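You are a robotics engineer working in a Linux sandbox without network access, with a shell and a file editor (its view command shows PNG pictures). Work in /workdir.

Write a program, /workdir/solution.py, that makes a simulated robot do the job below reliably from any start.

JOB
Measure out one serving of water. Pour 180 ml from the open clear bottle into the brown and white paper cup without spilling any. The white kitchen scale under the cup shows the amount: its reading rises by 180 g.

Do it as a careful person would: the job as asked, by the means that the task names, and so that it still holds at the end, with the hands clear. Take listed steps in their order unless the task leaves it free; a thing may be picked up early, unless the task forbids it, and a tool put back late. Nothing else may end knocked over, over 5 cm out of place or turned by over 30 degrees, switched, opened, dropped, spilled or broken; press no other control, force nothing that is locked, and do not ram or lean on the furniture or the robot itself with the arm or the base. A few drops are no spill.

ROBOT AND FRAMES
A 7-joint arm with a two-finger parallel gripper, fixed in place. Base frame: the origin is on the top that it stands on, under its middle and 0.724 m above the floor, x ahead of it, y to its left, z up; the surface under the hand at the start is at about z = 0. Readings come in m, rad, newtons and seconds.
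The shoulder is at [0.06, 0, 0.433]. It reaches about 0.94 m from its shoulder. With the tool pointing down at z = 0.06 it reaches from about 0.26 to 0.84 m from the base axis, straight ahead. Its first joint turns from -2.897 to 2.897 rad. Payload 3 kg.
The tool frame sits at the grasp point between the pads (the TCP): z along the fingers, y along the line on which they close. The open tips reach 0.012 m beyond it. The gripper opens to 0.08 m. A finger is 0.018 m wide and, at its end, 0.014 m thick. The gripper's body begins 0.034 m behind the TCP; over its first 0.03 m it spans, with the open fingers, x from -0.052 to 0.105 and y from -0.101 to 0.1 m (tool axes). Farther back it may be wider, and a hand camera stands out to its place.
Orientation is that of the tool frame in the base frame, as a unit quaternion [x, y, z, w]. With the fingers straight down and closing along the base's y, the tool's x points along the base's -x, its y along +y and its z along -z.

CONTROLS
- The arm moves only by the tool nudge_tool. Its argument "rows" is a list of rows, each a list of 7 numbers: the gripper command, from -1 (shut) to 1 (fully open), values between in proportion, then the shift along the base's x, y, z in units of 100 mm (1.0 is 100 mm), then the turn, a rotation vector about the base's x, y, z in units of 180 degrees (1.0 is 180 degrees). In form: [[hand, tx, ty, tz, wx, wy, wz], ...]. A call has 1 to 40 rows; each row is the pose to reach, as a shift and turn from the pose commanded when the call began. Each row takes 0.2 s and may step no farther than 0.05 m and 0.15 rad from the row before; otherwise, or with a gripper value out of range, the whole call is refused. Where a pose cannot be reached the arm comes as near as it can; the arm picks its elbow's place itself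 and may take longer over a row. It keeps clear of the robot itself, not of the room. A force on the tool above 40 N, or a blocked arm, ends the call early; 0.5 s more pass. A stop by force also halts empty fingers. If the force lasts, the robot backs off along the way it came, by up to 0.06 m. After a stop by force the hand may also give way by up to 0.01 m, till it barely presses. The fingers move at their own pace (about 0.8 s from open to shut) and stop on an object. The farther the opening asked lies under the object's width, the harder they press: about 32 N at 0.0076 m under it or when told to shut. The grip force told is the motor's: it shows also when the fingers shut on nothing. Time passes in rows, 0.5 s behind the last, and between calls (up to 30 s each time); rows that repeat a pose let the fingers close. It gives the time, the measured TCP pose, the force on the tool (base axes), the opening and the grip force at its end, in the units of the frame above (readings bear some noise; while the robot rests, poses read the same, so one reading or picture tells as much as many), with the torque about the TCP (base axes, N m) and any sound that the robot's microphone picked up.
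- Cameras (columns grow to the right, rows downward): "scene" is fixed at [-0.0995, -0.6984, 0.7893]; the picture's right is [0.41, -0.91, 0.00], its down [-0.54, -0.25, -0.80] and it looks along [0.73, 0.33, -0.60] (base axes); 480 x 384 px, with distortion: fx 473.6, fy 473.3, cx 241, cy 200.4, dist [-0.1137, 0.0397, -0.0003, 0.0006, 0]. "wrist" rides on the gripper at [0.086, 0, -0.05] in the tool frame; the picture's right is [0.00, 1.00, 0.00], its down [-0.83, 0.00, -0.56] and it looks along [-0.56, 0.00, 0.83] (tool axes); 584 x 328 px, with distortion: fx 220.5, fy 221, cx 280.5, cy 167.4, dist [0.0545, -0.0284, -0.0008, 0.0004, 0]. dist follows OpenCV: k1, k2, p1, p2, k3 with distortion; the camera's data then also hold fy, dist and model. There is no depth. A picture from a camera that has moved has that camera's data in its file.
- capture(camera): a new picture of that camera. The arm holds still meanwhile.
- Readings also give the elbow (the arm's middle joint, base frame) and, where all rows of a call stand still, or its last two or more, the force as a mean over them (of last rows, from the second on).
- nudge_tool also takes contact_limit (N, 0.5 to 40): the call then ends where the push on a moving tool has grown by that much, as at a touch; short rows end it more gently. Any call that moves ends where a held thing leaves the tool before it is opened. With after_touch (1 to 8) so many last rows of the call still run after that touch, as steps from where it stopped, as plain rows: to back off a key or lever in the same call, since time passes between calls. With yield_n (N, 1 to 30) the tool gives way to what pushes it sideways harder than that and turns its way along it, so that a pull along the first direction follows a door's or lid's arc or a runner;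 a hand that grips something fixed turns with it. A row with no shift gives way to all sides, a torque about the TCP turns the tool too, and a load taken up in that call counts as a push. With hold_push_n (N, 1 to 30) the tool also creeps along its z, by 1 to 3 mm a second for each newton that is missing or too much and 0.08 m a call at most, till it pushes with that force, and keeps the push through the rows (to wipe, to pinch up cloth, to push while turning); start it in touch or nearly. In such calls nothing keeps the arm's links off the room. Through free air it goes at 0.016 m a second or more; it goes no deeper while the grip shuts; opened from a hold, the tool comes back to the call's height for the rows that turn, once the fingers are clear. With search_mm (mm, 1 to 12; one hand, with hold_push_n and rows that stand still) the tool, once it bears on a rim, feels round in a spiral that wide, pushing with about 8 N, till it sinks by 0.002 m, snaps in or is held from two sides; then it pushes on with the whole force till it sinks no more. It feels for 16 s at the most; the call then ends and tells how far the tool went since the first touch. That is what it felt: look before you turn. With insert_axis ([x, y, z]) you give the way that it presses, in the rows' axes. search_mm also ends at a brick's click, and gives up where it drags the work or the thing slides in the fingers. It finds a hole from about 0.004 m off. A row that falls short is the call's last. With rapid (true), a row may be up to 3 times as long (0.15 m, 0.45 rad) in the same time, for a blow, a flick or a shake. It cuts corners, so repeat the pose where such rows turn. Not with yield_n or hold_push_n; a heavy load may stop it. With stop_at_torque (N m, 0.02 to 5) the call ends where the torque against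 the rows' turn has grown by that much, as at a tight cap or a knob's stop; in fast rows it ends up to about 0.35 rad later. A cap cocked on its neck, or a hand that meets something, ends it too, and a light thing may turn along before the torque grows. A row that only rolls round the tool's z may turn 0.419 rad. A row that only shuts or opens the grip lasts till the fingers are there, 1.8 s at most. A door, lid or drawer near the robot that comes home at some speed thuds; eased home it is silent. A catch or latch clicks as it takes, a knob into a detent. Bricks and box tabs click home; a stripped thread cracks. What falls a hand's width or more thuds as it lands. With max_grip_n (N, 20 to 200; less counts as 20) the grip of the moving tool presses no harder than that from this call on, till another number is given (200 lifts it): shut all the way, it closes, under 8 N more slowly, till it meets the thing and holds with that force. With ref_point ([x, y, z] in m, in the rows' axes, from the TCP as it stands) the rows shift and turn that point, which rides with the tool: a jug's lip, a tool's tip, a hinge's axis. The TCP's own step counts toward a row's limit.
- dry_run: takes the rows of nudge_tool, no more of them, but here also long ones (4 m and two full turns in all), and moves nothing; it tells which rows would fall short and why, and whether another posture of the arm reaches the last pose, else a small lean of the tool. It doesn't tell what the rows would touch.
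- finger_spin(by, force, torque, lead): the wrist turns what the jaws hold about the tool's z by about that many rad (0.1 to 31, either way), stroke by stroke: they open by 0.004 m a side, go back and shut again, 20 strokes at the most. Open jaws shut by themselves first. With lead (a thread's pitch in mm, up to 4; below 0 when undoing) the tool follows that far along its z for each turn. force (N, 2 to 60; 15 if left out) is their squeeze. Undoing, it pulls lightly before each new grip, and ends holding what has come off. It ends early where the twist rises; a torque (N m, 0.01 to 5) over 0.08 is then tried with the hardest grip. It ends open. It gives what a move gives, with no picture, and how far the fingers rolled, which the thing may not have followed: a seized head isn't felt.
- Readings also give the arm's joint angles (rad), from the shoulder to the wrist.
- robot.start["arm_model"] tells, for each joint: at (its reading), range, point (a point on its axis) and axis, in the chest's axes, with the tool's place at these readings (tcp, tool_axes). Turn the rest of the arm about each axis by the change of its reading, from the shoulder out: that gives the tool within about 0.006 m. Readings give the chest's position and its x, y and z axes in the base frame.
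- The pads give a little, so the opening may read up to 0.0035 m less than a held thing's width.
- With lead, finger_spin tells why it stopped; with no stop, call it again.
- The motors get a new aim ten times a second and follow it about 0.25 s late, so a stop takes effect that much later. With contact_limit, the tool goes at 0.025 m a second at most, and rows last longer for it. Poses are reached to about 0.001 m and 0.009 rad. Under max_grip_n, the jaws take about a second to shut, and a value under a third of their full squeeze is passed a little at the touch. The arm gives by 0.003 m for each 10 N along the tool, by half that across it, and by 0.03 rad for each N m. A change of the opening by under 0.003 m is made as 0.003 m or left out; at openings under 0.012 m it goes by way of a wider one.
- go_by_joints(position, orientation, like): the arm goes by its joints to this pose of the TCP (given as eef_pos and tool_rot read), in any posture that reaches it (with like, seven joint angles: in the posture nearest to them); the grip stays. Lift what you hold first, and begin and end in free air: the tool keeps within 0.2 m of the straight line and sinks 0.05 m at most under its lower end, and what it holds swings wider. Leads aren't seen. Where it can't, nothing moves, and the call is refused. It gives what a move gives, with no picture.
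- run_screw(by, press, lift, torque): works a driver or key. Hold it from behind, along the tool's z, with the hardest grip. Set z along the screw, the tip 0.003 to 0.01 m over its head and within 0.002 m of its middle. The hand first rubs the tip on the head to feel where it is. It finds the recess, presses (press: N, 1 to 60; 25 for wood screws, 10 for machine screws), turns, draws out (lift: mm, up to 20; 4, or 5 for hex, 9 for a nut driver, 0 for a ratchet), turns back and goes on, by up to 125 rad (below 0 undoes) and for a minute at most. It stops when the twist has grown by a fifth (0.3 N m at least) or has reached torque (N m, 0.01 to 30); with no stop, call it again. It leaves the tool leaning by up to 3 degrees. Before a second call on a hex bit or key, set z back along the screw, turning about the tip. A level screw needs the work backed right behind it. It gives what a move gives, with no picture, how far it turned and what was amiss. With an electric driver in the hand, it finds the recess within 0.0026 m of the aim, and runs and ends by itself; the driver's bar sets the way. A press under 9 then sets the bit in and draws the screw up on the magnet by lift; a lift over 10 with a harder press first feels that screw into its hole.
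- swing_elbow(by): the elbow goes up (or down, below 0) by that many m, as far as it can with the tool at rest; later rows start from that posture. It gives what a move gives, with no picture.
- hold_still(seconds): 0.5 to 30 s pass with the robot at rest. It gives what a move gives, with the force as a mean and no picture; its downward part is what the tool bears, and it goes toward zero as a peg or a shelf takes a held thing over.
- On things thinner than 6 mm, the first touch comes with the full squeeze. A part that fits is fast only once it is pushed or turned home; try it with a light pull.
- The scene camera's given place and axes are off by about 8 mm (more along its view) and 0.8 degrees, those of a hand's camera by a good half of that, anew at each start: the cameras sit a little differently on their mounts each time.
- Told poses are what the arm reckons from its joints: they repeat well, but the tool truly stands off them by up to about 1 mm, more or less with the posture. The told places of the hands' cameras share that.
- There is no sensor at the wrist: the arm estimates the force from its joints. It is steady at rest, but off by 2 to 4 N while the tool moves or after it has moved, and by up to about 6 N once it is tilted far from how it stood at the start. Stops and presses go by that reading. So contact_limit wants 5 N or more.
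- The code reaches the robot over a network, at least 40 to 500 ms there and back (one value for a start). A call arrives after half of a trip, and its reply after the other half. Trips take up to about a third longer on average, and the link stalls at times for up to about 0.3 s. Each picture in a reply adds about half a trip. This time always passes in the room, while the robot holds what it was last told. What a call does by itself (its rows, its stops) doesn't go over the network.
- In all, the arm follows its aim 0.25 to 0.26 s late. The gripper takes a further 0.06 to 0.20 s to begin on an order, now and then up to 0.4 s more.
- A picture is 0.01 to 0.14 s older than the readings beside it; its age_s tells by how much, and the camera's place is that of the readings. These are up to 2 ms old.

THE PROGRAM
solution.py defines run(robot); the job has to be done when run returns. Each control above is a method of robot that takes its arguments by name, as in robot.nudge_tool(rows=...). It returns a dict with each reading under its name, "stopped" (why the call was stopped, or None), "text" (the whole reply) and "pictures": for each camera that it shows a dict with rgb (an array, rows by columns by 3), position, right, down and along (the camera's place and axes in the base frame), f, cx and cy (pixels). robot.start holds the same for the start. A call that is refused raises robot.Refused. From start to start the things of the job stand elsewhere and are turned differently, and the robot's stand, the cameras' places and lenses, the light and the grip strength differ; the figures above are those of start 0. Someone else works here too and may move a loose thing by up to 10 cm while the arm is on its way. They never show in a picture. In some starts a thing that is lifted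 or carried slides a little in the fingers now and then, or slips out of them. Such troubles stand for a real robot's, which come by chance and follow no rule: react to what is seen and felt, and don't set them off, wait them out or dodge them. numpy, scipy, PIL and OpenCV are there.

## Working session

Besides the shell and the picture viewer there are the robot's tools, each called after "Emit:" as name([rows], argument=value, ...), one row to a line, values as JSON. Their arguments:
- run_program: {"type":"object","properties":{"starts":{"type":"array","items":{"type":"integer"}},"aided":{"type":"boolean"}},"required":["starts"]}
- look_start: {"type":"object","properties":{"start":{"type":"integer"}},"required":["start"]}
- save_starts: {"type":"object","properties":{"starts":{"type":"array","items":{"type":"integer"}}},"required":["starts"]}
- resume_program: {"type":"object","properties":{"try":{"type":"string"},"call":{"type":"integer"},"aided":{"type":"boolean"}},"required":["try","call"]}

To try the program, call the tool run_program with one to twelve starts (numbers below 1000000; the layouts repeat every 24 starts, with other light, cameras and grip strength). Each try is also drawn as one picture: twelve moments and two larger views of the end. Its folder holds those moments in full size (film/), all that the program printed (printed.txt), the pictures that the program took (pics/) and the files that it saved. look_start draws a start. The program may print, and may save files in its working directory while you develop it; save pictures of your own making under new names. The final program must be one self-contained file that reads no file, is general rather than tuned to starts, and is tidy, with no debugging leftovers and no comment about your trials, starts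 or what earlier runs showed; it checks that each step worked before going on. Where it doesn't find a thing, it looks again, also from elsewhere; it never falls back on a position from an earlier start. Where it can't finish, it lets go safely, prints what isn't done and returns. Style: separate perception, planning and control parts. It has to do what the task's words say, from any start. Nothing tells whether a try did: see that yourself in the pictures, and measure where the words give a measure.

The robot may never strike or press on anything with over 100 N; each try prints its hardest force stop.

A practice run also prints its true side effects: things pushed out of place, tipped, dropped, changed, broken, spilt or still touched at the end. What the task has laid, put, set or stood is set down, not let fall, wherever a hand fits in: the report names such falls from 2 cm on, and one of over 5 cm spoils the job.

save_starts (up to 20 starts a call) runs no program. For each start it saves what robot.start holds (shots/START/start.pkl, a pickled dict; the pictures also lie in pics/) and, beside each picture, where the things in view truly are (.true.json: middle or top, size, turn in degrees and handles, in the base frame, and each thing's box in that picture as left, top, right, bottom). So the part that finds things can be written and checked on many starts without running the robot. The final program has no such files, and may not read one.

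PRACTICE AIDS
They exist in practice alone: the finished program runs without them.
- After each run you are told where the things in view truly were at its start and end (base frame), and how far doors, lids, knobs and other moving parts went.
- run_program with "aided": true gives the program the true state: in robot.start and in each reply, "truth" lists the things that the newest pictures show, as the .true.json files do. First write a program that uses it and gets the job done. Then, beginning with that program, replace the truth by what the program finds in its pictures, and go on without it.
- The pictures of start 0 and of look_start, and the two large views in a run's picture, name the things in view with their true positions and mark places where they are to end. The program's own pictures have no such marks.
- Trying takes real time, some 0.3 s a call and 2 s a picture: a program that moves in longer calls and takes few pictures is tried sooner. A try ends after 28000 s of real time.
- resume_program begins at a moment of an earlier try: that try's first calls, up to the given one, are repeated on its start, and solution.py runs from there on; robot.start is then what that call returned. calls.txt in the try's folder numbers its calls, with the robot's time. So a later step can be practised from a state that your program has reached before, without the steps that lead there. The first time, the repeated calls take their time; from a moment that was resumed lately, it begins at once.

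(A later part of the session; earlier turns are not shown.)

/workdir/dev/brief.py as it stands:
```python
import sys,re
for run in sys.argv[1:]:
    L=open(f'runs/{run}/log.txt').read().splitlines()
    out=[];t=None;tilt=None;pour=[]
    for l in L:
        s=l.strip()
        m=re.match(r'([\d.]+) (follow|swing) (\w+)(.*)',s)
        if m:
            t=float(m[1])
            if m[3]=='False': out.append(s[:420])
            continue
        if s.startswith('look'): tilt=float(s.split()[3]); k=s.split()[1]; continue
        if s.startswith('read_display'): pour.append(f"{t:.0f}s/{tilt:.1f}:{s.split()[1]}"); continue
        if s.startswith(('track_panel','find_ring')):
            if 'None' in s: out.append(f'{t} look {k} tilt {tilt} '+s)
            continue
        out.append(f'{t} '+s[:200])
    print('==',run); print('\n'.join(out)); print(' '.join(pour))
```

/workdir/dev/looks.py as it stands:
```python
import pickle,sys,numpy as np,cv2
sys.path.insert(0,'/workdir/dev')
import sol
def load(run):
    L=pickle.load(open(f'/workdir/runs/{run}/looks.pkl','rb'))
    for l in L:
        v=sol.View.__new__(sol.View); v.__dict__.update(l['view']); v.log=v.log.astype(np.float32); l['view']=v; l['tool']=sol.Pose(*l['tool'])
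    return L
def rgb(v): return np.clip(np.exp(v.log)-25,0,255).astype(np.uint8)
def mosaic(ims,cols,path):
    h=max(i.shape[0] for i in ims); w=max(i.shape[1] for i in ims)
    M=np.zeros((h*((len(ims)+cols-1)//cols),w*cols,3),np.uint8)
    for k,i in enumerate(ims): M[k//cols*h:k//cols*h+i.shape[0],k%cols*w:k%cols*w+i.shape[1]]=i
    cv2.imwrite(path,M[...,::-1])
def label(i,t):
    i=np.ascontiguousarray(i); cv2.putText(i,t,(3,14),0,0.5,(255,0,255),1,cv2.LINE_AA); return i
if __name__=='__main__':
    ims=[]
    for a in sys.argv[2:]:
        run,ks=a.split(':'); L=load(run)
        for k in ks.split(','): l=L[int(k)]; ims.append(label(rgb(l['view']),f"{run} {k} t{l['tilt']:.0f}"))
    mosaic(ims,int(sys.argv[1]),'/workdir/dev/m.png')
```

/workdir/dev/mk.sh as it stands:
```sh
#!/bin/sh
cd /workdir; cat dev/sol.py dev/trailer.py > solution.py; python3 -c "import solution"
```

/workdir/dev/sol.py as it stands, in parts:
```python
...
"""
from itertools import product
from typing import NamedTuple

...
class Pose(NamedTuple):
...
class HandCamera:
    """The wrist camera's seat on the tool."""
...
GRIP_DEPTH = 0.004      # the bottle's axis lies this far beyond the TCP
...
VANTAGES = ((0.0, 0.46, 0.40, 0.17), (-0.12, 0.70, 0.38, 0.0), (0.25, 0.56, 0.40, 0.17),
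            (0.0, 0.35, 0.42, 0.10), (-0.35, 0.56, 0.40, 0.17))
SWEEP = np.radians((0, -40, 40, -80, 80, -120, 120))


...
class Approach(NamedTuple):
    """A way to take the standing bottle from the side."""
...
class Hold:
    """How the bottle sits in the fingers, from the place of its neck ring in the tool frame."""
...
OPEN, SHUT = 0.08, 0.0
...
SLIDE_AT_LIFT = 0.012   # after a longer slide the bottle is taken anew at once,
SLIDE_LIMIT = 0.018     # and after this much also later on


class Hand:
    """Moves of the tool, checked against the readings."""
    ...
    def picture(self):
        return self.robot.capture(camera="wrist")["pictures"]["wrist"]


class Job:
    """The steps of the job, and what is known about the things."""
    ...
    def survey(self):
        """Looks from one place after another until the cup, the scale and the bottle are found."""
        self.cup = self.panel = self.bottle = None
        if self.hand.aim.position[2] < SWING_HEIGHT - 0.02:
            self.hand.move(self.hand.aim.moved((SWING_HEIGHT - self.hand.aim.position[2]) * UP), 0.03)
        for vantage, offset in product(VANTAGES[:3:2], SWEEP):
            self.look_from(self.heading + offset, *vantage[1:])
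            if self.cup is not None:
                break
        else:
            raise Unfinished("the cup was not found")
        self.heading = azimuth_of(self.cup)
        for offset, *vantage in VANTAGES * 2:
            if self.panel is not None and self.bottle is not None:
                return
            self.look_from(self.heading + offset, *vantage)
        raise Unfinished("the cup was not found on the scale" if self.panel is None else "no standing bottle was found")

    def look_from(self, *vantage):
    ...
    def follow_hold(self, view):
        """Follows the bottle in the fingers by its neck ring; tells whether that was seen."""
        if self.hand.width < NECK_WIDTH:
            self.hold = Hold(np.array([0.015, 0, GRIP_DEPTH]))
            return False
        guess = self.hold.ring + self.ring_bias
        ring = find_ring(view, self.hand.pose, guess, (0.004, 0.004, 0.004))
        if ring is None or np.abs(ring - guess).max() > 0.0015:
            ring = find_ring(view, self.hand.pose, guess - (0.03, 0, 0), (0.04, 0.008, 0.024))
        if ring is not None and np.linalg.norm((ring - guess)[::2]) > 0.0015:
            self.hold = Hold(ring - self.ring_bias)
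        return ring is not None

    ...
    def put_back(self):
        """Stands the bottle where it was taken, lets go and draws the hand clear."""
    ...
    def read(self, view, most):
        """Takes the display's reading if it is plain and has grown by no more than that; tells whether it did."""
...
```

```bash
cd /workdir; python3 dev/brief.py 016_start108 016_start13 016_start16 016_start19 | grep -v "find_bottle None\|plan_approach" | cut -c1-1500
```

```text
== 016_start108
2.5 find_cup None v None
5.7 find_cup None v None
9.8 find_cup [0.6587, -0.6499, 0.0] v 0.57
9.8 find_panel [0.5841, -0.7232, -0.0393] v 0.39
9.8 find_bottle [0.507, -0.481, 0.0] v 0.53
9.8 FAULT bottle [0.8938, -0.4484, 0.0]
27.5 find_cup None v None
31.1 find_cup [0.6609, -0.6526, 0.0] v 0.58
31.1 find_panel [0.5863, -0.7259, -0.0378] v 0.4
39.1 find_bottle [0.505, -0.481, 0.0] v 0.68
39.1 FAULT cup [-0.6679, 0.7442, 0.0]
46.4 find_bottle [0.505, -0.48, 0.0] v 0.79
67.3 plan_tipping [[0.627, -0.615, 0.0], -1.386, -1.28, 0.262, 0.017, 0.015] v None
73.5 track_cup None v 0.06
105.7 find_bottle [0.5038, -0.4765, 0.0] v 0.77
112.9 find_cup None v None
112.9 find_bottle [0.502, -0.482, 0.0] v 0.27
116.2 find_cup [0.6606, -0.6516, 0.0] v 0.59
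116.2 find_panel [0.5868, -0.7257, -0.0386] v 0.4
124.5 find_bottle [0.504, -0.477, 0.0] v 0.77
145.6 plan_tipping [[0.661, -0.652, 0.0], -1.386, -1.21, 0.349, 0.022, 0.008] v None
151.8 track_cup [0.6606, -0.6464, 0.0] v 0.63
151.8 plan_tipping [[0.661, -0.646, 0.0], -1.382, -1.206, 0.349, 0.022, 0.008] v None
154.8 track_cup [0.6599, -0.6479, 0.0] v 0.48
154.8 plan_tipping [[0.66, -0.648, 0.0], -1.384, -1.208, 0.349, 0.022, 0.008] v None
205.3 find_bottle [0.5028, -0.4758, 0.0] v 0.8
212.5 find_cup None v None
212.5 find_bottle [0.501, -0.48, 0.0] v 0.29
216.1 find_cup [0.6607, -0.6521, 0.0] v 0.57
216.1 find_panel [0.5861, -0.7254, -0.0386] v 0.39
224.8 find_bottle [0.502, -0.476, 0.0] v 0.8
245.5 plan_tipping [[0.661, -0.652, 0.0], -1.386, -1.28, 0.262, 0.017, 0.015] v None
251.8 track_cup [0.6607, -0.6461, 0.0] v 0.65
251.8 plan_tipping [[0.661, -0.646, 0.0], -1.382, -1.275, 0.262, 0.017, 0.015] v None
254.8 track_cup [0.66, -0.6469, 0.0] v 0.56
254.8 plan_tipping [[0.66, -0.647, 0.0], -1.383, -1.277, 0.262, 0.017, 0.015] v None
352.1 find_bottle [0.5012, -0.4735, 0.0] v 0.72
359.3 find_cup None v None
359.3 find_bottle [0.499, -0.476, 0.0] v 0.29
362.7 find_cup [0.6604, -0.652, 0.0] v 0.58
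362.7 find_panel [0.5865, -0.726, -0.0378] v 0.4
371.5 find_bottle [0.501, -0.473, 0.0] v 0.73
392.0 plan_tipping [[0.66, -0.652, 0.0], -1.386, -1.35, 0.175, 0.017, 0.015] v None
398.2 track_cup [0.6611, -0.646, 0.0] v 0.67
398.2 plan_tipping [[0.661, -0.646, 0.0], -1.381, -1.345, 0.175, 0.017, 0.015] v None
401.3 track_cup [0.6604, -0.6468, 0.0] v 0.52
401.3 plan_tipping [[0.66, -0.647, 0.0], -1.382, -1.346, 0.175, 0.017, 0.015] v None
488.0 find_bottle [0.5046, -0.4836, 0.0] v 0.69
161s/66.0:14 165s/70.0:14 169s/62.0:14 261s/66.0:14 263s/67.5:14 265s/69.0:14 266s/70.5:14 268s/72.0:14 270s/73.5:14 272s/75.0:14 274s/76.5:14 275s/78.0:14 277s/79.5:14 279s/81.0:14 281s/82.5:14 283s/84.0:14 284s/85.5:16 286s/86.7:28 288s/87.6:43 290s/88.3:61 292s/89.0:78 294s/89.7:93 299s/79.7:100 302s/89.3:100 308s/79.3:103 312s/70.0:103 316s/62.0:103 408s/66.0:103 412s/86.3:103 414s/87.6:103 416s/88.8:103 418s/90.1:103 419s/91.3:108 421s/92.4:125 423s/93.2:142 425s/93.9:157 427s/94.7:172 428s/94.9:184 434s/84.9:191 437s/94.1:191 439s/94.2:191 441s/94.4:191 443s/94.5:191 445s/94.7:191 446s/94.8:195 452s/84.8:197
== 016_start13
2.1 find_cup [0.6527, -0.6495, 0.0] v 0.44
2.1 find_panel [0.5796, -0.722, -0.0386] v 0.47
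7.6 find_bottle [0.526, -0.521, 0.0] v 0.76
7.6 FAULT bottle [0.5313, 0.8472, 0.0]
20.4 find_cup [0.6554, -0.6491, 0.0] v 0.47
20.4 find_panel [0.5793, -0.7217, -0.0386] v 0.46
25.8 find_bottle [0.525, -0.52, 0.0] v 0.76
25.8 FAULT cup [0.9491, 0.3149, 0.0]
31.9 find_bottle [0.528, -0.519, 0.0] v 0.77
47.8 plan_tipping [[0.703, -0.633, 0.0], -1.338, -1.232, 0.262, 0.017, 0.015] v None
52.7 track_cup None v 0.05
76.3 find_bottle [0.5278, -0.5165, 0.0] v 0.77
82.4 find_cup [0.6535, -0.646, 0.0] v 0.43
82.4 find_panel [0.5796, -0.7227, -0.0386] v 0.47
88.0 find_bottle [0.527, -0.519, 0.0] v 0.76
94.2 find_bottle [0.528, -0.517, 0.0] v 0.82
109.9 plan_tipping [[0.653, -0.646, 0.0], -1.388, -1.282, 0.262, 0.022, 0.008] v None
114.8 track_cup [0.6595, -0.6453, 0.0] v 0.71
114.8 plan_tipping [[0.659, -0.645, 0.0], -1.382, -1.276, 0.262, 0.022, 0.008] v None
117.0 track_cup [0.6595, -0.6453, 0.0] v 0.45
117.0 plan_tipping [[0.659, -0.645, 0.0], -1.382, -1.206, 0.262, 0.017, 0.015] v None
154.7 find_bottle [0.5257, -0.5116, 0.0] v 0.82
160.6 find_cup [0.651, -0.6475, 0.0] v 0.42
160.6 find_panel [0.5801, -0.7234, -0.0386] v 0.44
166.2 find_bottle [0.525, -0.514, 0.0] v 0.75
172.3 find_bottle [0.526, -0.512, 0.0] v 0.76
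188.1 plan_tipping [[0.651, -0.648, 0.0], -1.391, -1.285, 0.349, 0.022, 0.008] v None
193.2 track_cup [0.66, -0.6445, 0.0] v 0.72
193.2 plan_tipping [[0.66, -0.645, 0.0], -1.381, -1.345, 0.175, 0.017, 0.015] v None
195.6 track_cup [0.66, -0.6453, 0.0] v 0.46
195.6 plan_tipping [[0.66, -0.645, 0.0], -1.382, -1.345, 0.175, 0.017, 0.015] v None
261.9 find_bottle [0.5234, -0.5095, 0.0] v 0.7
267.8 find_cup None v None
267.8 find_bottle [0.521, -0.513, 0.0] v 0.32
270.5 find_cup [0.651, -0.6475, 0.0] v 0.71
270.5 find_panel [0.5771, -0.72, -0.0386] v 0.43
277.9 find_bottle [0.523, -0.509, 0.0] v 0.67
293.7 plan_tipping [[0.651, -0.648, 0.0], -1.391, -1.285, 0.349, 0.022, 0.008] v None
298.6 track_cup [0.66, -0.6453, 0.0] v 0.72
298.6 plan_tipping [[0.66, -0.645, 0.0], -1.382, -1.276, 0.349, 0.022, 0.0] v None
301.0 track_cup [0.6592, -0.6453, 0.0] v 0.35
301.0 plan_tipping [[0.659, -0.645, 0.0], -1.382, -1.276, 0.349, 0.022, 0.0] v None
354.4 find_bottle [0.5225, -0.508, 0.0] v 0.8
122s/66.0:14 125s/70.0:14 128s/62.0:14 200s/66.0:14 201s/67.5:14 202s/69.0:14 203s/70.5:14 204s/72.0:14 205s/73.5:14 206s/75.0:14 207s/76.5:14 208s/78.0:14 208s/79.5:14 209s/81.0:14 210s/82.5:14 211s/84.0:14 212s/85.5:14 213s/87.0:26 214s/87.1:41 215s/87.0:53 216s/87.1:60 217s/87.5:66 218s/88.0:72 219s/88.5:80 220s/88.9:88 223s/78.9:91 225s/88.9:91 229s/78.9:95 232s/70.0:95 235s/62.0:95 306s/66.0:95 309s/85.9:95 310s/87.2:95 311s/88.6:95 312s/90.0:98 313s/90.6:108 314s/90.9:119 314s/91.0:128 315s/91.3:136 316s/91.7:143 317s/92.1:150 318s/92.5:157 319s/93.0:165 320s/93.3:172 321s/93.5:178 322s/93.5:184 323s/93.4:189 326s/83.4:192
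== 016_start16
2.9 find_cup [0.6599, -0.6508, 0.0] v 0.63
2.9 find_panel [0.5867, -0.7259, -0.0386] v 0.44
2.9 find_bottle [0.324, -0.417, 0.0] v 0.64
2.9 FAULT bottle [0.9762, 0.2167, 0.0]
19.3 find_cup [0.6617, -0.6525, 0.0] v 0.65
19.3 find_panel [0.5864, -0.728, -0.0378] v 0.45
19.3 find_bottle [0.323, -0.417, 0.0] v 0.79
19.3 FAULT cup [0.8873, -0.4612, 0.0]
27.5 find_bottle [0.324, -0.415, 0.0] v 0.87
45.3 plan_tipping [[0.706, -0.676, 0.0], -1.368, -1.262, 0.262, 0.017, 0.015] v None
52.9 track_cup None v 0.01
83.1 find_bottle [0.3231, -0.4142, 0.0] v 0.86
89.9 find_cup [0.6609, -0.6518, 0.0] v 0.65
89.9 find_panel [0.587, -0.7273, -0.0386] v 0.45
89.9 find_bottle [0.323, -0.417, 0.0] v 0.75
98.3 find_bottle [0.323, -0.414, 0.0] v 0.84
116.8 plan_tipping [[0.661, -0.652, 0.0], -1.386, -1.21, 0.262, 0.017, 0.015] v None
124.0 track_cup [0.6594, -0.6435, 0.0] v 0.65
124.0 plan_tipping [[0.659, -0.644, 0.0], -1.381, -1.205, 0.262, 0.017, 0.015] v None
126.6 track_cup [0.6601, -0.6443, 0.0] v 0.47
126.6 plan_tipping [[0.66, -0.644, 0.0], -1.381, -1.205, 0.262, 0.017, 0.015] v None
171.2 find_bottle [0.3231, -0.4168, 0.0] v 0.86
177.8 find_cup [0.66, -0.652, 0.0] v 0.65
177.8 find_panel [0.5861, -0.7268, -0.0386] v 0.44
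177.8 find_bottle [0.323, -0.419, 0.0] v 0.81
186.3 find_bottle [0.323, -0.416, 0.0] v 0.87
202.2 look 44 tilt 0.0 find_ring None v 0.06
218.3 find_bottle [0.3199, -0.4085, 0.0] v 0.89
225.1 find_cup [0.6607, -0.6523, 0.0] v 0.65
225.1 find_panel [0.5869, -0.7278, -0.0378] v 0.46
225.1 find_bottle [0.32, -0.413, 0.0] v 0.74
233.7 find_bottle [0.32, -0.409, 0.0] v 0.86
251.4 plan_tipping [[0.661, -0.652, 0.0], -1.387, -1.211, 0.262, 0.017, 0.015] v None
258.6 track_cup [0.6592, -0.6425, 0.0] v 0.66
258.6 plan_tipping [[0.659, -0.643, 0.0], -1.38, -1.204, 0.262, 0.017, 0.015] v None
261.1 track_cup [0.6607, -0.6448, 0.0] v 0.47
261.1 plan_tipping [[0.661, -0.645, 0.0], -1.381, -1.205, 0.262, 0.017, 0.015] v None
352.2 find_bottle [0.3189, -0.4074, 0.0] v 0.83
132s/66.0:14 135s/70.0:14 139s/62.0:14 266s/66.0:14 268s/67.5:14 269s/69.0:14 270s/70.5:14 272s/72.0:14 273s/73.5:14 274s/75.0:14 275s/76.5:14 277s/78.0:14 278s/79.5:14 279s/81.0:14 280s/82.5:14 282s/84.0:14 283s/85.5:19 284s/86.2:33 286s/86.7:46 287s/87.1:58 288s/87.6:69 289s/88.1:79 291s/88.7:91 292s/89.1:104 293s/89.6:115 294s/90.1:125 296s/90.7:136 297s/91.2:148 298s/91.7:158 300s/92.3:168 301s/92.7:177 302s/92.8:184 304s/92.8:190 308s/82.8:191 311s/91.9:192 312s/92.0:192 313s/92.1:192 314s/92.2:193 319s/82.2:193
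== 016_start19
3.0 find_cup [0.6564, -0.6481, 0.0] v 0.63
3.0 find_panel [0.581, -0.7207, -0.0386] v 0.41
3.0 find_bottle [0.47, -0.374, 0.0] v 0.65
3.0 FAULT bottle [0.1681, 0.9858, 0.0]
20.1 find_cup [0.6559, -0.6478, 0.0] v 0.61
20.1 find_panel [0.5813, -0.7218, -0.0393] v 0.42
20.1 find_bottle [0.47, -0.374, 0.0] v 0.53
20.1 FAULT cup [-0.9789, 0.2043, 0.0]
28.6 find_bottle [0.471, -0.373, 0.0] v 0.83
48.6 plan_tipping [[0.607, -0.638, 0.0], -1.422, -1.246, 0.262, 0.017, 0.015] v None
55.3 track_cup None v 0.06
87.9 find_bottle [0.4686, -0.3701, 0.0] v 0.83
95.0 find_cup [0.6551, -0.6484, 0.0] v 0.61
95.0 find_panel [0.582, -0.7217, -0.0386] v 0.4
95.0 find_bottle [0.467, -0.37, 0.0] v 0.53
103.7 find_bottle [0.469, -0.37, 0.0] v 0.84
123.2 plan_tipping [[0.655, -0.648, 0.0], -1.388, -1.212, 0.349, 0.022, 0.008] v None
130.2 track_cup [0.6611, -0.6454, 0.0] v 0.65
130.2 plan_tipping [[0.661, -0.645, 0.0], -1.381, -1.275, 0.262, 0.017, 0.015] v None
133.2 track_cup [0.6596, -0.6461, 0.0] v 0.47
133.2 plan_tipping [[0.66, -0.646, 0.0], -1.383, -1.207, 0.349, 0.022, 0.008] v None
182.7 find_bottle [0.4681, -0.3704, 0.0] v 0.82
189.7 find_cup [0.6556, -0.6476, 0.0] v 0.6
189.7 find_panel [0.581, -0.7217, -0.0386] v 0.41
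189.7 find_bottle [0.467, -0.372, 0.0] v 0.55
198.3 find_bottle [0.468, -0.371, 0.0] v 0.83
218.2 plan_tipping [[0.656, -0.648, 0.0], -1.387, -1.281, 0.262, 0.017, 0.015] v None
225.3 track_cup [0.6601, -0.6454, 0.0] v 0.66
225.3 plan_tipping [[0.66, -0.645, 0.0], -1.382, -1.275, 0.175, 0.017, 0.015] v None
228.3 track_cup [0.6601, -0.6454, 0.0] v 0.47
228.3 plan_tipping [[0.66, -0.645, 0.0], -1.382, -1.275, 0.175, 0.017, 0.015] v None
321.7 find_bottle [0.4676, -0.3707, 0.0] v 0.8
328.7 find_cup [0.6564, -0.6494, 0.0] v 0.62
328.7 find_panel [0.581, -0.7219, -0.0386] v 0.43
328.7 find_bottle [0.467, -0.372, 0.0] v 0.54
337.8 find_bottle [0.468, -0.371, 0.0] v 0.84
357.6 plan_tipping [[0.656, -0.649, 0.0], -1.388, -1.282, 0.262, 0.017, 0.015] v None
366.0 track_cup [0.6609, -0.6449, 0.0] v 0.67
366.0 plan_tipping [[0.661, -0.645, 0.0], -1.381, -1.274, 0.262, 0.017, 0.015] v None
368.9 track_cup [0.6594, -0.6464, 0.0] v 0.51
368.9 plan_tipping [[0.659, -0.646, 0.0], -1.383, -1.277, 0.262, 0.017, 0.015] v None
436.9 find_bottle [0.4668, -0.3688, 0.0] v 0.81
139s/66.0:14 143s/70.0:14 147s/62.0:14 234s/66.0:14 236s/67.5:14 238s/69.0:14 239s/70.5:14 241s/72.0:14 242s/73.5:14 244s/75.0:14 246s/76.5:14 247s/78.0:14 249s/79.5:14 250s/81.0:14 252s/82.5:14 254s/84.0:14 255s/85.5:14 257s/87.0:19 258s/88.0:34 260s/88.5:49 262s/89.2:61 263s/89.9:76 265s/90.5:94 270s/80.5:101 273s/90.2:101 278s/80.2:105 282s/70.0:105 286s/62.0:105 375s/66.0:105 379s/87.1:105 381s/88.4:105 382s/89.6:105 384s/90.9:105 386s/92.1:114 387s/93.0:129 389s/93.7:146 390s/94.4:159 392s/95.0:172 394s/95.3:182 396s/95.4:188 401s/85.4:192
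```

```bash
cd /workdir; cat > dev/neck.py <<'E'


def run(robot):
    L=_pk.load(open('/workdir/runs/015_start108/looks.pkl','rb'))
    j=Job.__new__(Job)
    j.hand=Hand(robot); j.hand.fingers=SHUT
    pic=j.hand.picture()
    c=HandCamera.__new__(HandCamera); c.eye=L[7]['eye']; c.axes=L[7]['axes']
    tool=Pose(*L[7]['tool']); c.twist=L[7]['view']['axes']@(c.axes@tool.rotation.T).T; j.camera=c
    j.cup=j.panel=j.bottle=None; j.tilt=0.0; j.engaged=True
    j.approach=Approach(np.array([0.5035,-0.4800,0]),-1.085,0.1213)
    j.hold=Hold(np.array([0.0672,0,0.0036])); j.ring_bias=np.array([-0.0003,0.002,-0.0006])
    try: j.put_back()
    finally: _pk.dump(_LOG,open('looks.pkl','wb'))
    print(j.bottle)
E
cat dev/sol.py dev/trailer.py dev/neck.py > solution.py; python3 - <<'E'
import pickle
L=pickle.load(open('/workdir/runs/015_start108/looks.pkl','rb')); print(L[7].keys(), L[7]['view'].keys())
E
```

```text
dict_keys(['view', 'tool', 'tilt', 'cup', 'panel', 'time', 'ring', 'eye', 'axes']) dict_keys(['log', 'size', 'origin', 'axes', 'focal', 'centre', 'distortion'])
```

Emit:
resume_program(try="015_start108", call=19, aided=true)

```text
start 108: the program ran to its end; ended at 65 s after 18 calls; force stops 0; side effects: none; picture: runs/017_start108/film.png
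truly, at the start (base frame, m): water bottle middle [0.505, -0.481, 0.107], turned -81.0 degrees; paper cup middle [0.659, -0.647, 0.074], turned -45.0 degrees
truly, at the end (base frame, m): water bottle middle [0.503, -0.478, 0.107], turned -77.0 degrees; paper cup middle [0.659, -0.647, 0.074], turned -45.0 degrees; hand gel cap middle [0.593, -0.368, 0.081], turned -25.0 degrees; hand gel bottle middle [0.593, -0.368, 0.04], turned -25.0 degrees; tablet middle [0.682, -0.317, 0.077], turned -73.0 degrees; tablet stand middle [0.683, -0.317, 0.051], turned -73.0 degrees; reversi disc middle [0.498, -0.136, 0.057], turned 133.0 degrees
truly, parts that move: tablet power key slides from 0 (shut) to 1 (open) mm: -0 at the start, -0 to -0 on the way, -0 at the end; kitchen scale tare button slides from 0 (shut) to 2 (open) mm: -0 at the start, -0 to -0 on the way, -0 at the end; bell plunger slides from 0 (shut) to 5 (open) mm: -0 at the start, -0 to -0 on the way, -0 at the end; tablet volume plus key slides from 0 (shut) to 1 (open) mm: -0 at the start, -0 to -0 on the way, -0 at the end; tablet volume minus key slides from 0 (shut) to 1 (open) mm: -0 at the start, -0 to -0 on the way, -0 at the end
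[ 0.50383037 -0.47736283  0.        ]
```

```bash
cd /workdir; grep -v "^[a-z]" runs/017_start108/log.txt | cut -c1-210; python3 dev/looks.py 3 017_start108:0,3,4,5,6
```

```text
  look 0 tilt 0.0 cpu 0.2
  look 1 tilt 0.0 cpu 0.2
  look 2 tilt 0.0 cpu 0.2
  look 3 tilt 0.0 cpu 0.2
47.4 follow False p [0.5022, -0.4768, 0.1965] q [-0.06, 0.83, -0.62, 2.14, -2.56, 1.11, 0.23] w 0.0252 F [1.7, -1.3, 0.6] g 25.1 stopped in row 3: the force on the tool changed by as much as was asked; the comm
  look 4 tilt 0.0 cpu 0.2
49.5 follow False p [0.5023, -0.477, 0.1965] q [-0.06, 0.83, -0.62, 2.14, -2.56, 1.11, 0.23] w 0.0252 F [2.6, -0.6, 1.0] g 24.4 stopped in row 3: the force on the tool changed by as much as was asked; the comma
51.6 follow True p [0.5024, -0.4769, 0.1965] q [-0.06, 0.83, -0.62, 2.14, -2.56, 1.11, 0.23] w 0.0304 F [2.7, -0.8, 0.8] g 0.1  
53.9 follow True p [0.5018, -0.4768, 0.1963] q [-0.06, 0.83, -0.62, 2.14, -2.56, 1.11, 0.23] w 0.0353 F [2.2, -1.1, -0.9] g 0.0  
56.5 follow True p [0.5018, -0.4768, 0.1964] q [-0.06, 0.83, -0.62, 2.14, -2.56, 1.11, 0.23] w 0.0798 F [2.0, -1.0, -0.9] g 0.0  
  look 5 tilt 0.0 cpu 0.3
    find_ring [0.0086, -0.0009, -0.001] v 0.56
59.1 follow True p [0.4832, -0.4394, 0.1962] q [0.0, 0.78, -0.61, 2.27, -2.53, 1.18, 0.23] w 0.0798 F [1.1, -2.5, -0.7] g 0.0  
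  look 6 tilt 0.0 cpu 0.4
    find_ring [0.0068, 0.0, 0.0396] v 0.58
60.9 follow True p [0.4823, -0.4386, 0.196] q [0.0, 0.78, -0.61, 2.27, -2.53, 1.18, 0.23] w 0.0798 F [2.4, -2.0, -0.2] g 0.0  
62.6 follow True p [0.4709, -0.4168, 0.2795] q [0.12, 0.48, -0.74, 2.44, -2.59, 1.12, 0.1] w 0.0798 F [2.1, -1.1, -1.4] g 0.1  
  look 7 tilt 0.0 cpu 0.4
    find_bottle [0.5038, -0.4774, 0.0] v 0.76
65.0 follow True p [0.4831, -0.4382, 0.3696] q [0.14, 0.23, -0.85, 2.4, -2.67, 0.97, -0.1] w 0.0798 F [1.1, -1.7, -0.2] g 0.1  
```

View /workdir/dev/m.png

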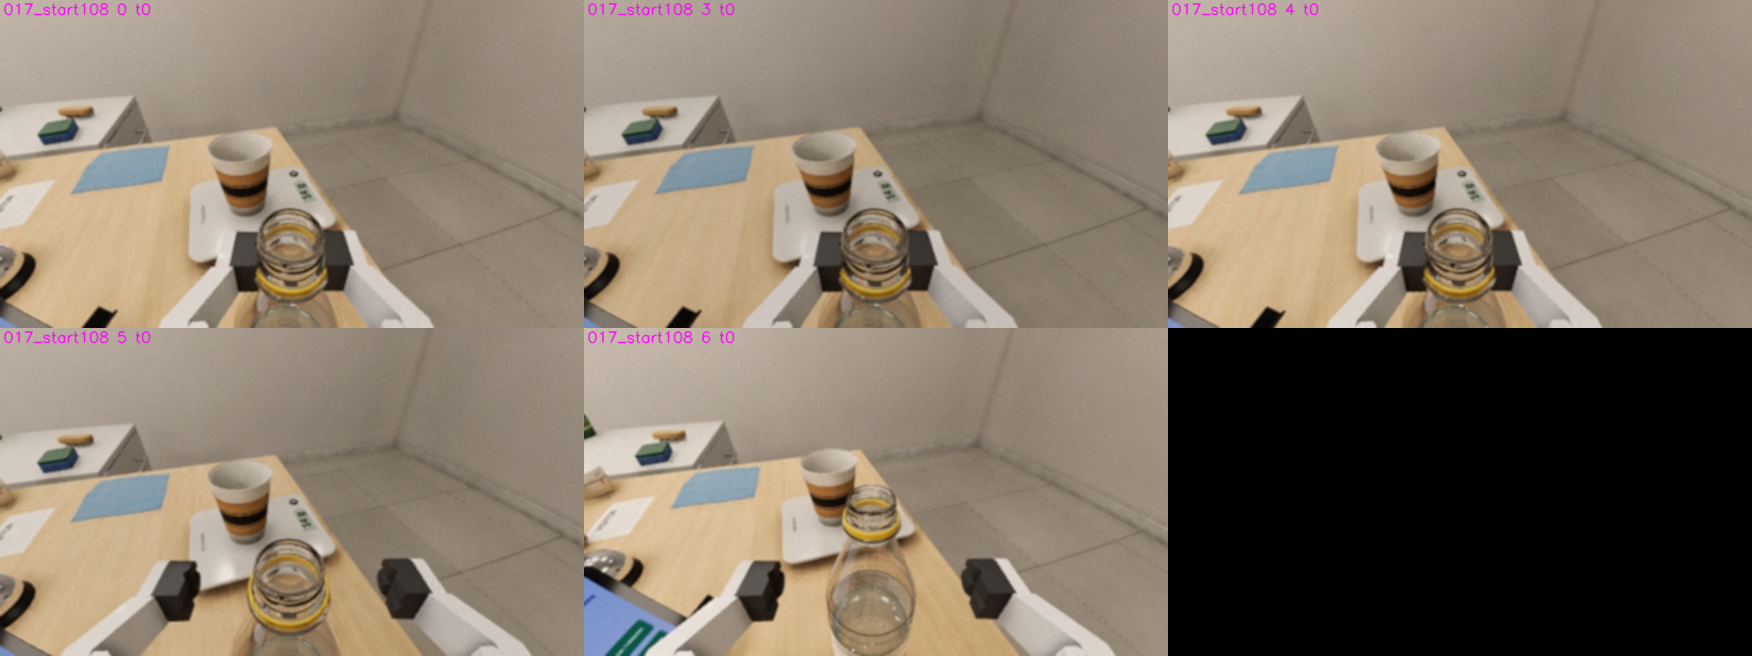

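```bash
cd /workdir; python3 - <<'E'
p='dev/sol.py'; s=open(p).read()
def rep(a,b):
    global s
    assert s.count(a)==1,(s.count(a),a); s=s.replace(a,b)
rep('''SWEEP = np.radians((0, -40, 40, -80, 80, -120, 120))
''','''# The same for the sweep that seeks the cup, with azimuths from where it is expected.
SWEEP = [(azimuth, reach, 0.40, 0.17) for reach in (0.46, 0.56) for azimuth in (0, -0.7, 0.7, -1.4, 1.4, -2.1, 2.1)]
''')
rep('''        for vantage, offset in product(VANTAGES[:3:2], SWEEP):
            self.look_from(self.heading + offset, *vantage[1:])
''','''        for offset, *vantage in SWEEP:
            self.look_from(self.heading + offset, *vantage)
''')
rep("from itertools import product\n","")
rep('''            self.hold = Hold(np.array([0.015, 0, GRIP_DEPTH]))
''','''            self.hold = Hold(RING_AT_NECK_HOLD)
''')
rep('''SLIDE_LIMIT = 0.018     # and after this much also later on
''','''SLIDE_LIMIT = 0.018     # and after this much also later on
RING_AT_NECK_HOLD = np.array([0.015, 0.0, GRIP_DEPTH])  # the fingers hide the ring once they are on the neck
''')
open(p,'w').write(s)
E
python3 -m pyflakes dev/sol.py; awk 'length>120' dev/sol.py; sh dev/mk.sh; cp dev/sol.py dev/sol_v4.py
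```

```text
python3.13: No module named pyflakes
```

Emit:
run_program(starts=[240,241,242,243,244,245,246,247,248,249,250,263])

```text
start 240: the program ran to its end; ended at 143 s after 111 calls; force stops 0; side effects: none; picture: runs/018_start240/film.png
truly, at the start (base frame, m): water bottle middle [0.433, -0.444, 0.107], turned 56.0 degrees; paper cup middle [0.659, -0.647, 0.074], turned -45.0 degrees; reversi disc middle [0.406, 0.01, 0.057], turned 86.0 degrees; reversi disc middle [0.434, -0.017, 0.057], turned 160.0 degrees; reversi disc middle [0.466, 0.011, 0.057], turned 12.0 degrees; reversi disc middle [0.438, 0.045, 0.057], turned -99.0 degrees; reversi disc middle [0.406, -0.047, 0.057], turned -15.0 degrees; reversi disc middle [0.374, -0.019, 0.057], turned -126.0 degrees; reversi disc middle [0.374, 0.04, 0.057], turned -25.0 degrees; reversi disc middle [0.465, -0.045, 0.057], turned -89.0 degrees; reversi disc middle [0.405, 0.072, 0.057], turned -173.0 degrees; reversi disc middle [0.494, -0.019, 0.057], turned -163.0 degrees; reversi disc middle [0.347, 0.01, 0.057], turned 123.0 degrees; reversi disc middle [0.493, 0.041, 0.057], turned -62.0 degrees; reversi disc middle [0.466, 0.071, 0.057], turned 150.0 degrees; reversi disc middle [0.435, -0.079, 0.057], turned 22.0 degrees
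truly, at the end (base frame, m): water bottle middle [0.43, -0.442, 0.107], turned 54.0 degrees; paper cup middle [0.659, -0.647, 0.074], turned -45.0 degrees; hand gel cap middle [0.593, -0.368, 0.081], turned -25.0 degrees; hand gel bottle middle [0.593, -0.368, 0.04], turned -25.0 degrees; tablet middle [0.682, -0.317, 0.077], turned -73.0 degrees; reversi disc middle [0.498, -0.136, 0.057], turned 133.0 degrees; reversi disc middle [0.465, -0.106, 0.057], turned 96.0 degrees; tablet stand middle [0.683, -0.317, 0.051], turned -73.0 degrees; reversi disc middle [0.527, -0.108, 0.057], turned -32.0 degrees
truly, parts that move: kitchen scale tare button slides from 0 (shut) to 2 (open) mm: -0 at the start, -0 to -0 on the way, -0 at the end; tablet volume minus key slides from 0 (shut) to 1 (open) mm: -0 at the start, -0 to -0 on the way, -0 at the end; bell plunger slides from 0 (shut) to 5 (open) mm: -0 at the start, -0 to -0 on the way, -0 at the end
Poured 179 g of 180 g.

start 241: the program ran to its end; ended at 129 s after 133 calls; force stops 0; side effects: none; picture: runs/018_start241/film.png
truly, at the start (base frame, m): water bottle middle [0.358, -0.502, 0.107], turned -68.0 degrees; paper cup middle [0.659, -0.648, 0.074], turned -45.0 degrees; reversi disc middle [0.498, -0.137, 0.057], turned 133.0 degrees; reversi disc middle [0.465, -0.106, 0.057], turned 96.0 degrees; hand gel cap middle [0.592, -0.369, 0.081], turned -25.0 degrees; reversi disc middle [0.435, -0.079, 0.057], turned 22.0 degrees; reversi disc middle [0.527, -0.108, 0.057], turned -32.0 degrees; reversi disc middle [0.496, -0.079, 0.057], turned 59.0 degrees; reversi disc middle [0.406, -0.047, 0.057], turned -15.0 degrees; reversi disc middle [0.465, -0.045,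 0.057], turned -89.0 degrees; reversi disc middle [0.556, -0.076, 0.057], turned -69.0 degrees; reversi disc middle [0.525, -0.048, 0.057], turned -52.0 degrees; reversi disc middle [0.434, -0.017, 0.057], turned 160.0 degrees; reversi disc middle [0.374, -0.02, 0.057], turned -126.0 degrees; reversi disc middle [0.494, -0.019, 0.057], turned -163.0 degrees; tablet middle [0.682, -0.317, 0.077], turned -73.0 degrees
truly, at the end (base frame, m): water bottle middle [0.357, -0.5, 0.107], turned -68.0 degrees; paper cup middle [0.659, -0.648, 0.074], turned -45.0 degrees; hand gel cap middle [0.592, -0.369, 0.081], turned -25.0 degrees; hand gel bottle middle [0.592, -0.369, 0.04], turned -25.0 degrees
truly, parts that move: kitchen scale tare button slides from 0 (shut) to 2 (open) mm: -0 at the start, -0 to -0 on the way, -0 at the end
Poured 180 g of 180 g.

start 242: the program ran to its end; ended at 125 s after 141 calls; force stops 0; side effects: none; picture: runs/018_start242/film.png
truly, at the start (base frame, m): water bottle middle [0.516, -0.423, 0.107], turned 165.0 degrees; paper cup middle [0.659, -0.647, 0.074], turned -45.0 degrees
truly, at the end (base frame, m): water bottle middle [0.515, -0.422, 0.107], turned 165.0 degrees; paper cup middle [0.659, -0.647, 0.074], turned -45.0 degrees; hand gel cap middle [0.593, -0.368, 0.081], turned -25.0 degrees; hand gel bottle middle [0.593, -0.368, 0.04], turned -25.0 degrees; tablet middle [0.682, -0.317, 0.077], turned -73.0 degrees; tablet stand middle [0.683, -0.317, 0.051], turned -73.0 degrees
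truly, parts that move: bell plunger slides from 0 (shut) to 5 (open) mm: -0 at the start, -0 to -0 on the way, -0 at the end; white score peg slides from 0 (shut) to 136 (open) mm: -0 at the start, -0 to -0 on the way, -0 at the end; tablet volume plus key slides from 0 (shut) to 1 (open) mm: -0 at the start, -0 to -0 on the way, -0 at the end; tablet volume minus key slides from 0 (shut) to 1 (open) mm: -0 at the start, -0 to -0 on the way, -0 at the end; kitchen scale tare button slides from 0 (shut) to 2 (open) mm: -0 at the start, -0 to -0 on the way, -0 at the end
Poured 180 g of 180 g.

start 243: the program ran to its end; ended at 133 s after 112 calls; force stops 0; side effects: none; picture: runs/018_start243/film.png
truly, at the start (base frame, m): water bottle middle [0.554, -0.435, 0.107], turned -148.0 degrees; paper cup middle [0.659, -0.647, 0.074], turned -45.0 degrees
truly, at the end (base frame, m): water bottle middle [0.552, -0.431, 0.107], turned -149.0 degrees; paper cup middle [0.659, -0.647, 0.074], turned -45.0 degrees; hand gel cap middle [0.593, -0.368, 0.081], turned -25.0 degrees; tablet middle [0.682, -0.317, 0.077], turned -73.0 degrees; hand gel bottle middle [0.593, -0.368, 0.04], turned -25.0 degrees; tablet stand middle [0.683, -0.317, 0.051], turned -73.0 degrees; reversi disc middle [0.498, -0.136, 0.057], turned 133.0 degrees; reversi disc middle [0.527, -0.108, 0.057], turned -32.0 degrees; reversi disc middle [0.465, -0.106, 0.057], turned 96.0 degrees
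truly, parts that move: bell plunger slides from 0 (shut) to 5 (open) mm: -0 at the start, -0 to -0 on the way, -0 at the end; tablet volume minus key slides from 0 (shut) to 1 (open) mm: -0 at the start, -0 to -0 on the way, -0 at the end; tablet volume plus key slides from 0 (shut) to 1 (open) mm: -0 at the start, -0 to -0 on the way, -0 at the end; tablet power key slides from 0 (shut) to 1 (open) mm: -0 at the start, -0 to -0 on the way, -0 at the end; kitchen scale tare button slides from 0 (shut) to 2 (open) mm: -0 at the start, -0 to -0 on the way, -0 at the end
Poured 178 g of 180 g.

start 244: the program ran to its end; ended at 110 s after 130 calls; force stops 0; side effects: none; picture: runs/018_start244/film.png
truly, at the start (base frame, m): water bottle middle [0.448, -0.365, 0.107], turned -50.0 degrees; paper cup middle [0.659, -0.647, 0.074], turned -45.0 degrees
truly, at the end (base frame, m): water bottle middle [0.446, -0.362, 0.107], turned -50.0 degrees; paper cup middle [0.659, -0.647, 0.074], turned -45.0 degrees; hand gel cap middle [0.593, -0.368, 0.081], turned -25.0 degrees; hand gel bottle middle [0.593, -0.368, 0.04], turned -25.0 degrees; tablet middle [0.682, -0.317, 0.077], turned -73.0 degrees; reversi disc middle [0.498, -0.136, 0.057], turned 133.0 degrees; reversi disc middle [0.465, -0.106, 0.057], turned 96.0 degrees; reversi disc middle [0.527, -0.108, 0.057], turned -32.0 degrees; tablet stand middle [0.683, -0.317, 0.051], turned -73.0 degrees; reversi disc middle [0.435, -0.079, 0.057], turned 22.0 degrees; reversi disc middle [0.496, -0.079, 0.057], turned 59.0 degrees; reversi disc middle [0.556, -0.075, 0.057], turned -69.0 degrees; reversi disc middle [0.465, -0.045, 0.057], turned -89.0 degrees; reversi disc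 middle [0.406, -0.047, 0.057], turned -15.0 degrees
truly, parts that move: bell plunger slides from 0 (shut) to 5 (open) mm: -0 at the start, -0 to -0 on the way, -0 at the end; kitchen scale tare button slides from 0 (shut) to 2 (open) mm: -0 at the start, -0 to -0 on the way, -0 at the end
Poured 178 g of 180 g.

start 245: the program ran to its end; ended at 167 s after 150 calls; force stops 0; side effects: none; picture: runs/018_start245/film.png
truly, at the start (base frame, m): water bottle middle [0.345, -0.369, 0.107], turned -159.0 degrees; paper cup middle [0.659, -0.647, 0.074], turned -45.0 degrees; reversi disc middle [0.435, -0.079, 0.057], turned 22.0 degrees; reversi disc middle [0.406, -0.047, 0.057], turned -15.0 degrees; reversi disc middle [0.465, -0.106, 0.057], turned 96.0 degrees; reversi disc middle [0.374, -0.019, 0.057], turned -126.0 degrees; reversi disc middle [0.465, -0.045, 0.057], turned -89.0 degrees; reversi disc middle [0.434, -0.017, 0.057], turned 160.0 degrees; reversi disc middle [0.496, -0.079, 0.057], turned 59.0 degrees; reversi disc middle [0.406, 0.01, 0.057], turned 86.0 degrees; reversi disc middle [0.498, -0.136, 0.057], turned 133.0 degrees; reversi disc middle [0.347, 0.01, 0.057], turned 123.0 degrees; reversi disc middle [0.494, -0.019, 0.057], turned -163.0 degrees; reversi disc middle [0.466, 0.011, 0.057], turned 12.0 degrees; reversi disc middle [0.527, -0.108, 0.057], turned -32.0 degrees; reversi disc middle [0.525, -0.048, 0.057], turned -52.0 degrees
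truly, at the end (base frame, m): water bottle middle [0.348, -0.374, 0.107], turned -152.0 degrees; paper cup middle [0.659, -0.647, 0.074], turned -45.0 degrees; hand gel cap middle [0.593, -0.368, 0.081], turned -25.0 degrees; hand gel bottle middle [0.593, -0.368, 0.04], turned -25.0 degrees; tablet middle [0.682, -0.317, 0.077], turned -73.0 degrees; reversi disc middle [0.498, -0.136, 0.057], turned 133.0 degrees; reversi disc middle [0.465, -0.106, 0.057], turned 96.0 degrees; tablet stand middle [0.683, -0.317, 0.051], turned -73.0 degrees
truly, parts that move: kitchen scale tare button slides from 0 (shut) to 2 (open) mm: -0 at the start, -0 to -0 on the way, -0 at the end; bell plunger slides from 0 (shut) to 5 (open) mm: -0 at the start, -0 to -0 on the way, -0 at the end
Setback: the bottle has slipped, or its way is blocked.
Poured 179 g of 180 g.

start 246: the program ran to its end; ended at 122 s after 153 calls; force stops 0; side effects: none; picture: runs/018_start246/film.png
truly, at the start (base frame, m): water bottle middle [0.408, -0.481, 0.107], turned 35.0 degrees; paper cup middle [0.659, -0.647, 0.074], turned -45.0 degrees
truly, at the end (base frame, m): water bottle middle [0.407, -0.48, 0.107], turned 35.0 degrees; paper cup middle [0.659, -0.647, 0.074], turned -45.0 degrees; hand gel cap middle [0.593, -0.368, 0.081], turned -25.0 degrees; hand gel bottle middle [0.593, -0.368, 0.04], turned -25.0 degrees; tablet middle [0.682, -0.317, 0.077], turned -73.0 degrees
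truly, parts that move: kitchen scale tare button slides from 0 (shut) to 2 (open) mm: -0 at the start, -0 to -0 on the way, -0 at the end; tablet power key slides from 0 (shut) to 1 (open) mm: -0 at the start, -0 to -0 on the way, -0 at the end; bell plunger slides from 0 (shut) to 5 (open) mm: -0 at the start, -0 to -0 on the way, -0 at the end
Poured 181 g of 180 g.

start 247: the program ran to its end; ended at 171 s after 190 calls; force stops 0; side effects: none; picture: runs/018_start247/film.png
truly, at the start (base frame, m): water bottle middle [0.604, 0.032, 0.107], turned -155.0 degrees; paper cup middle [0.974, 0.008, 0.074], turned 0.0 degrees
truly, at the end (base frame, m): water bottle middle [0.609, 0.03, 0.107], turned -146.0 degrees; paper cup middle [0.974, 0.008, 0.074], turned 0.0 degrees; hand gel cap middle [0.73, 0.158, 0.081], turned 20.0 degrees; hand gel bottle middle [0.73, 0.158, 0.04], turned 20.0 degrees; reversi disc middle [0.499, 0.255, 0.057], turned 178.0 degrees; reversi disc middle [0.454, 0.254, 0.057], turned 141.0 degrees; tablet middle [0.756, 0.258, 0.077], turned -28.0 degrees; reversi disc middle [0.499, 0.296, 0.057], turned 13.0 degrees; reversi disc middle [0.413, 0.251, 0.057], turned 67.0 degrees; reversi disc middle [0.457, 0.295, 0.057], turned 104.0 degrees; reversi disc middle [0.37, 0.254, 0.057], turned 30.0 degrees; reversi disc middle [0.411, 0.297, 0.057], turned -44.0 degrees; tablet stand middle [0.757, 0.259, 0.051], turned -28.0 degrees; reversi disc middle [0.497, 0.34, 0.057], turned -24.0 degrees
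truly, parts that move: kitchen scale tare button slides from 0 (shut) to 2 (open) mm: -0 at the start, -0 to -0 on the way, -0 at the end
Setback: the bottle has slid in the fingers.
Poured 180 g of 180 g.

start 248: the program ran to its end; ended at 106 s after 122 calls; force stops 0; side effects: none; picture: runs/018_start248/film.png
truly, at the start (base frame, m): water bottle middle [0.494, -0.396, 0.107], turned 76.0 degrees; paper cup middle [0.659, -0.647, 0.074], turned -45.0 degrees
truly, at the end (base frame, m): water bottle middle [0.495, -0.396, 0.107], turned 78.0 degrees; paper cup middle [0.659, -0.647, 0.074], turned -45.0 degrees; hand gel cap middle [0.593, -0.368, 0.081], turned -25.0 degrees; hand gel bottle middle [0.593, -0.368, 0.04], turned -25.0 degrees; tablet middle [0.682, -0.317, 0.077], turned -73.0 degrees; reversi disc middle [0.498, -0.136, 0.057], turned 133.0 degrees; tablet stand middle [0.683, -0.317, 0.051], turned -73.0 degrees; reversi disc middle [0.465, -0.106, 0.057], turned 96.0 degrees; reversi disc middle [0.527, -0.108, 0.057], turned -32.0 degrees; reversi disc middle [0.435, -0.079, 0.057], turned 22.0 degrees
truly, parts that move: bell plunger slides from 0 (shut) to 5 (open) mm: -0 at the start, -0 to -0 on the way, -0 at the end; kitchen scale tare button slides from 0 (shut) to 2 (open) mm: -0 at the start, -0 to -0 on the way, -0 at the end
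Poured 178 g of 180 g.

start 249: the program ran to its end; ended at 142 s after 117 calls; force stops 0; side effects: none; picture: runs/018_start249/film.png
truly, at the start (base frame, m): water bottle middle [0.461, -0.505, 0.107], turned -27.0 degrees; paper cup middle [0.659, -0.647, 0.074], turned -45.0 degrees; reversi disc middle [0.498, -0.136, 0.057], turned 133.0 degrees; reversi disc middle [0.465, -0.106, 0.057], turned 96.0 degrees; reversi disc middle [0.435, -0.079, 0.057], turned 22.0 degrees; reversi disc middle [0.527, -0.108, 0.057], turned -32.0 degrees; reversi disc middle [0.496, -0.079, 0.057], turned 59.0 degrees; reversi disc middle [0.406, -0.047, 0.057], turned -15.0 degrees; hand gel cap middle [0.593, -0.368, 0.081], turned -25.0 degrees; reversi disc middle [0.465, -0.045, 0.057], turned -89.0 degrees; reversi disc middle [0.556, -0.075, 0.057], turned -69.0 degrees; reversi disc middle [0.525, -0.048, 0.057], turned -52.0 degrees; reversi disc middle [0.434, -0.017, 0.057], turned 160.0 degrees; reversi disc middle [0.374, -0.019, 0.057], turned -126.0 degrees; reversi disc middle [0.494, -0.019, 0.057], turned -163.0 degrees; reversi disc middle [0.406, 0.01, 0.057], turned 86.0 degrees
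truly, at the end (base frame, m): water bottle middle [0.461, -0.504, 0.107], turned -21.0 degrees; paper cup middle [0.659, -0.647, 0.074], turned -45.0 degrees; hand gel cap middle [0.593, -0.368, 0.081], turned -25.0 degrees; hand gel bottle middle [0.593, -0.368, 0.04], turned -25.0 degrees; tablet middle [0.682, -0.317, 0.077], turned -73.0 degrees; tablet stand middle [0.683, -0.317, 0.051], turned -73.0 degrees
truly, parts that move: kitchen scale tare button slides from 0 (shut) to 2 (open) mm: -0 at the start, -0 to -0 on the way, -0 at the end; tablet volume plus key slides from 0 (shut) to 1 (open) mm: -0 at the start, -0 to -0 on the way, -0 at the end; tablet volume minus key slides from 0 (shut) to 1 (open) mm: -0 at the start, -0 to -0 on the way, -0 at the end; bell plunger slides from 0 (shut) to 5 (open) mm: -0 at the start, -0 to -0 on the way, -0 at the end; tablet power key slides from 0 (shut) to 1 (open) mm: -0 at the start, -0 to -0 on the way, -0 at the end
Poured 179 g of 180 g.

start 250: the program ran to its end; ended at 147 s after 135 calls; force stops 0; side effects: none; picture: runs/018_start250/film.png
truly, at the start (base frame, m): water bottle middle [0.368, -0.276, 0.107], turned 19.0 degrees; paper cup middle [0.659, -0.648, 0.074], turned -45.0 degrees
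truly, at the end (base frame, m): water bottle middle [0.377, -0.272, 0.107], turned 27.0 degrees; paper cup middle [0.659, -0.648, 0.074], turned -45.0 degrees; hand gel cap middle [0.592, -0.369, 0.081], turned -25.0 degrees; tablet middle [0.682, -0.317, 0.077], turned -73.0 degrees; hand gel bottle middle [0.592, -0.369, 0.04], turned -25.0 degrees; tablet stand middle [0.683, -0.317, 0.051], turned -73.0 degrees; reversi disc middle [0.556, -0.076, 0.057], turned -69.0 degrees; reversi disc middle [0.525, -0.048, 0.057], turned -52.0 degrees; reversi disc middle [0.585, -0.048, 0.057], turned -106.0 degrees; reversi disc middle [0.554, -0.021, 0.057], turned -143.0 degrees
truly, parts that move: kitchen scale tare button slides from 0 (shut) to 2 (open) mm: -0 at the start, -0 to -0 on the way, -0 at the end; bell plunger slides from 0 (shut) to 5 (open) mm: -0 at the start, -0 to -0 on the way, -0 at the end
Poured 182 g of 180 g.

start 263: the program ran to its end; ended at 162 s after 176 calls; force stops 0; side effects: none; picture: runs/018_start263/film.png
truly, at the start (base frame, m): water bottle middle [0.358, -0.438, 0.107], turned 42.0 degrees; paper cup middle [0.659, -0.647, 0.074], turned -45.0 degrees
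truly, at the end (base frame, m): water bottle middle [0.359, -0.436, 0.107], turned 35.0 degrees; paper cup middle [0.659, -0.647, 0.074], turned -45.0 degrees; hand gel cap middle [0.593, -0.368, 0.081], turned -25.0 degrees; hand gel bottle middle [0.593, -0.368, 0.04], turned -25.0 degrees; tablet middle [0.682, -0.317, 0.077], turned -73.0 degrees
truly, parts that move: bell plunger slides from 0 (shut) to 5 (open) mm: -0 at the start, -0 to -0 on the way, -0 at the end; kitchen scale tare button slides from 0 (shut) to 2 (open) mm: -0 at the start, -0 to -0 on the way, -0 at the end
Setback: the bottle has slid in the fingers.
Poured 181 g of 180 g.
```

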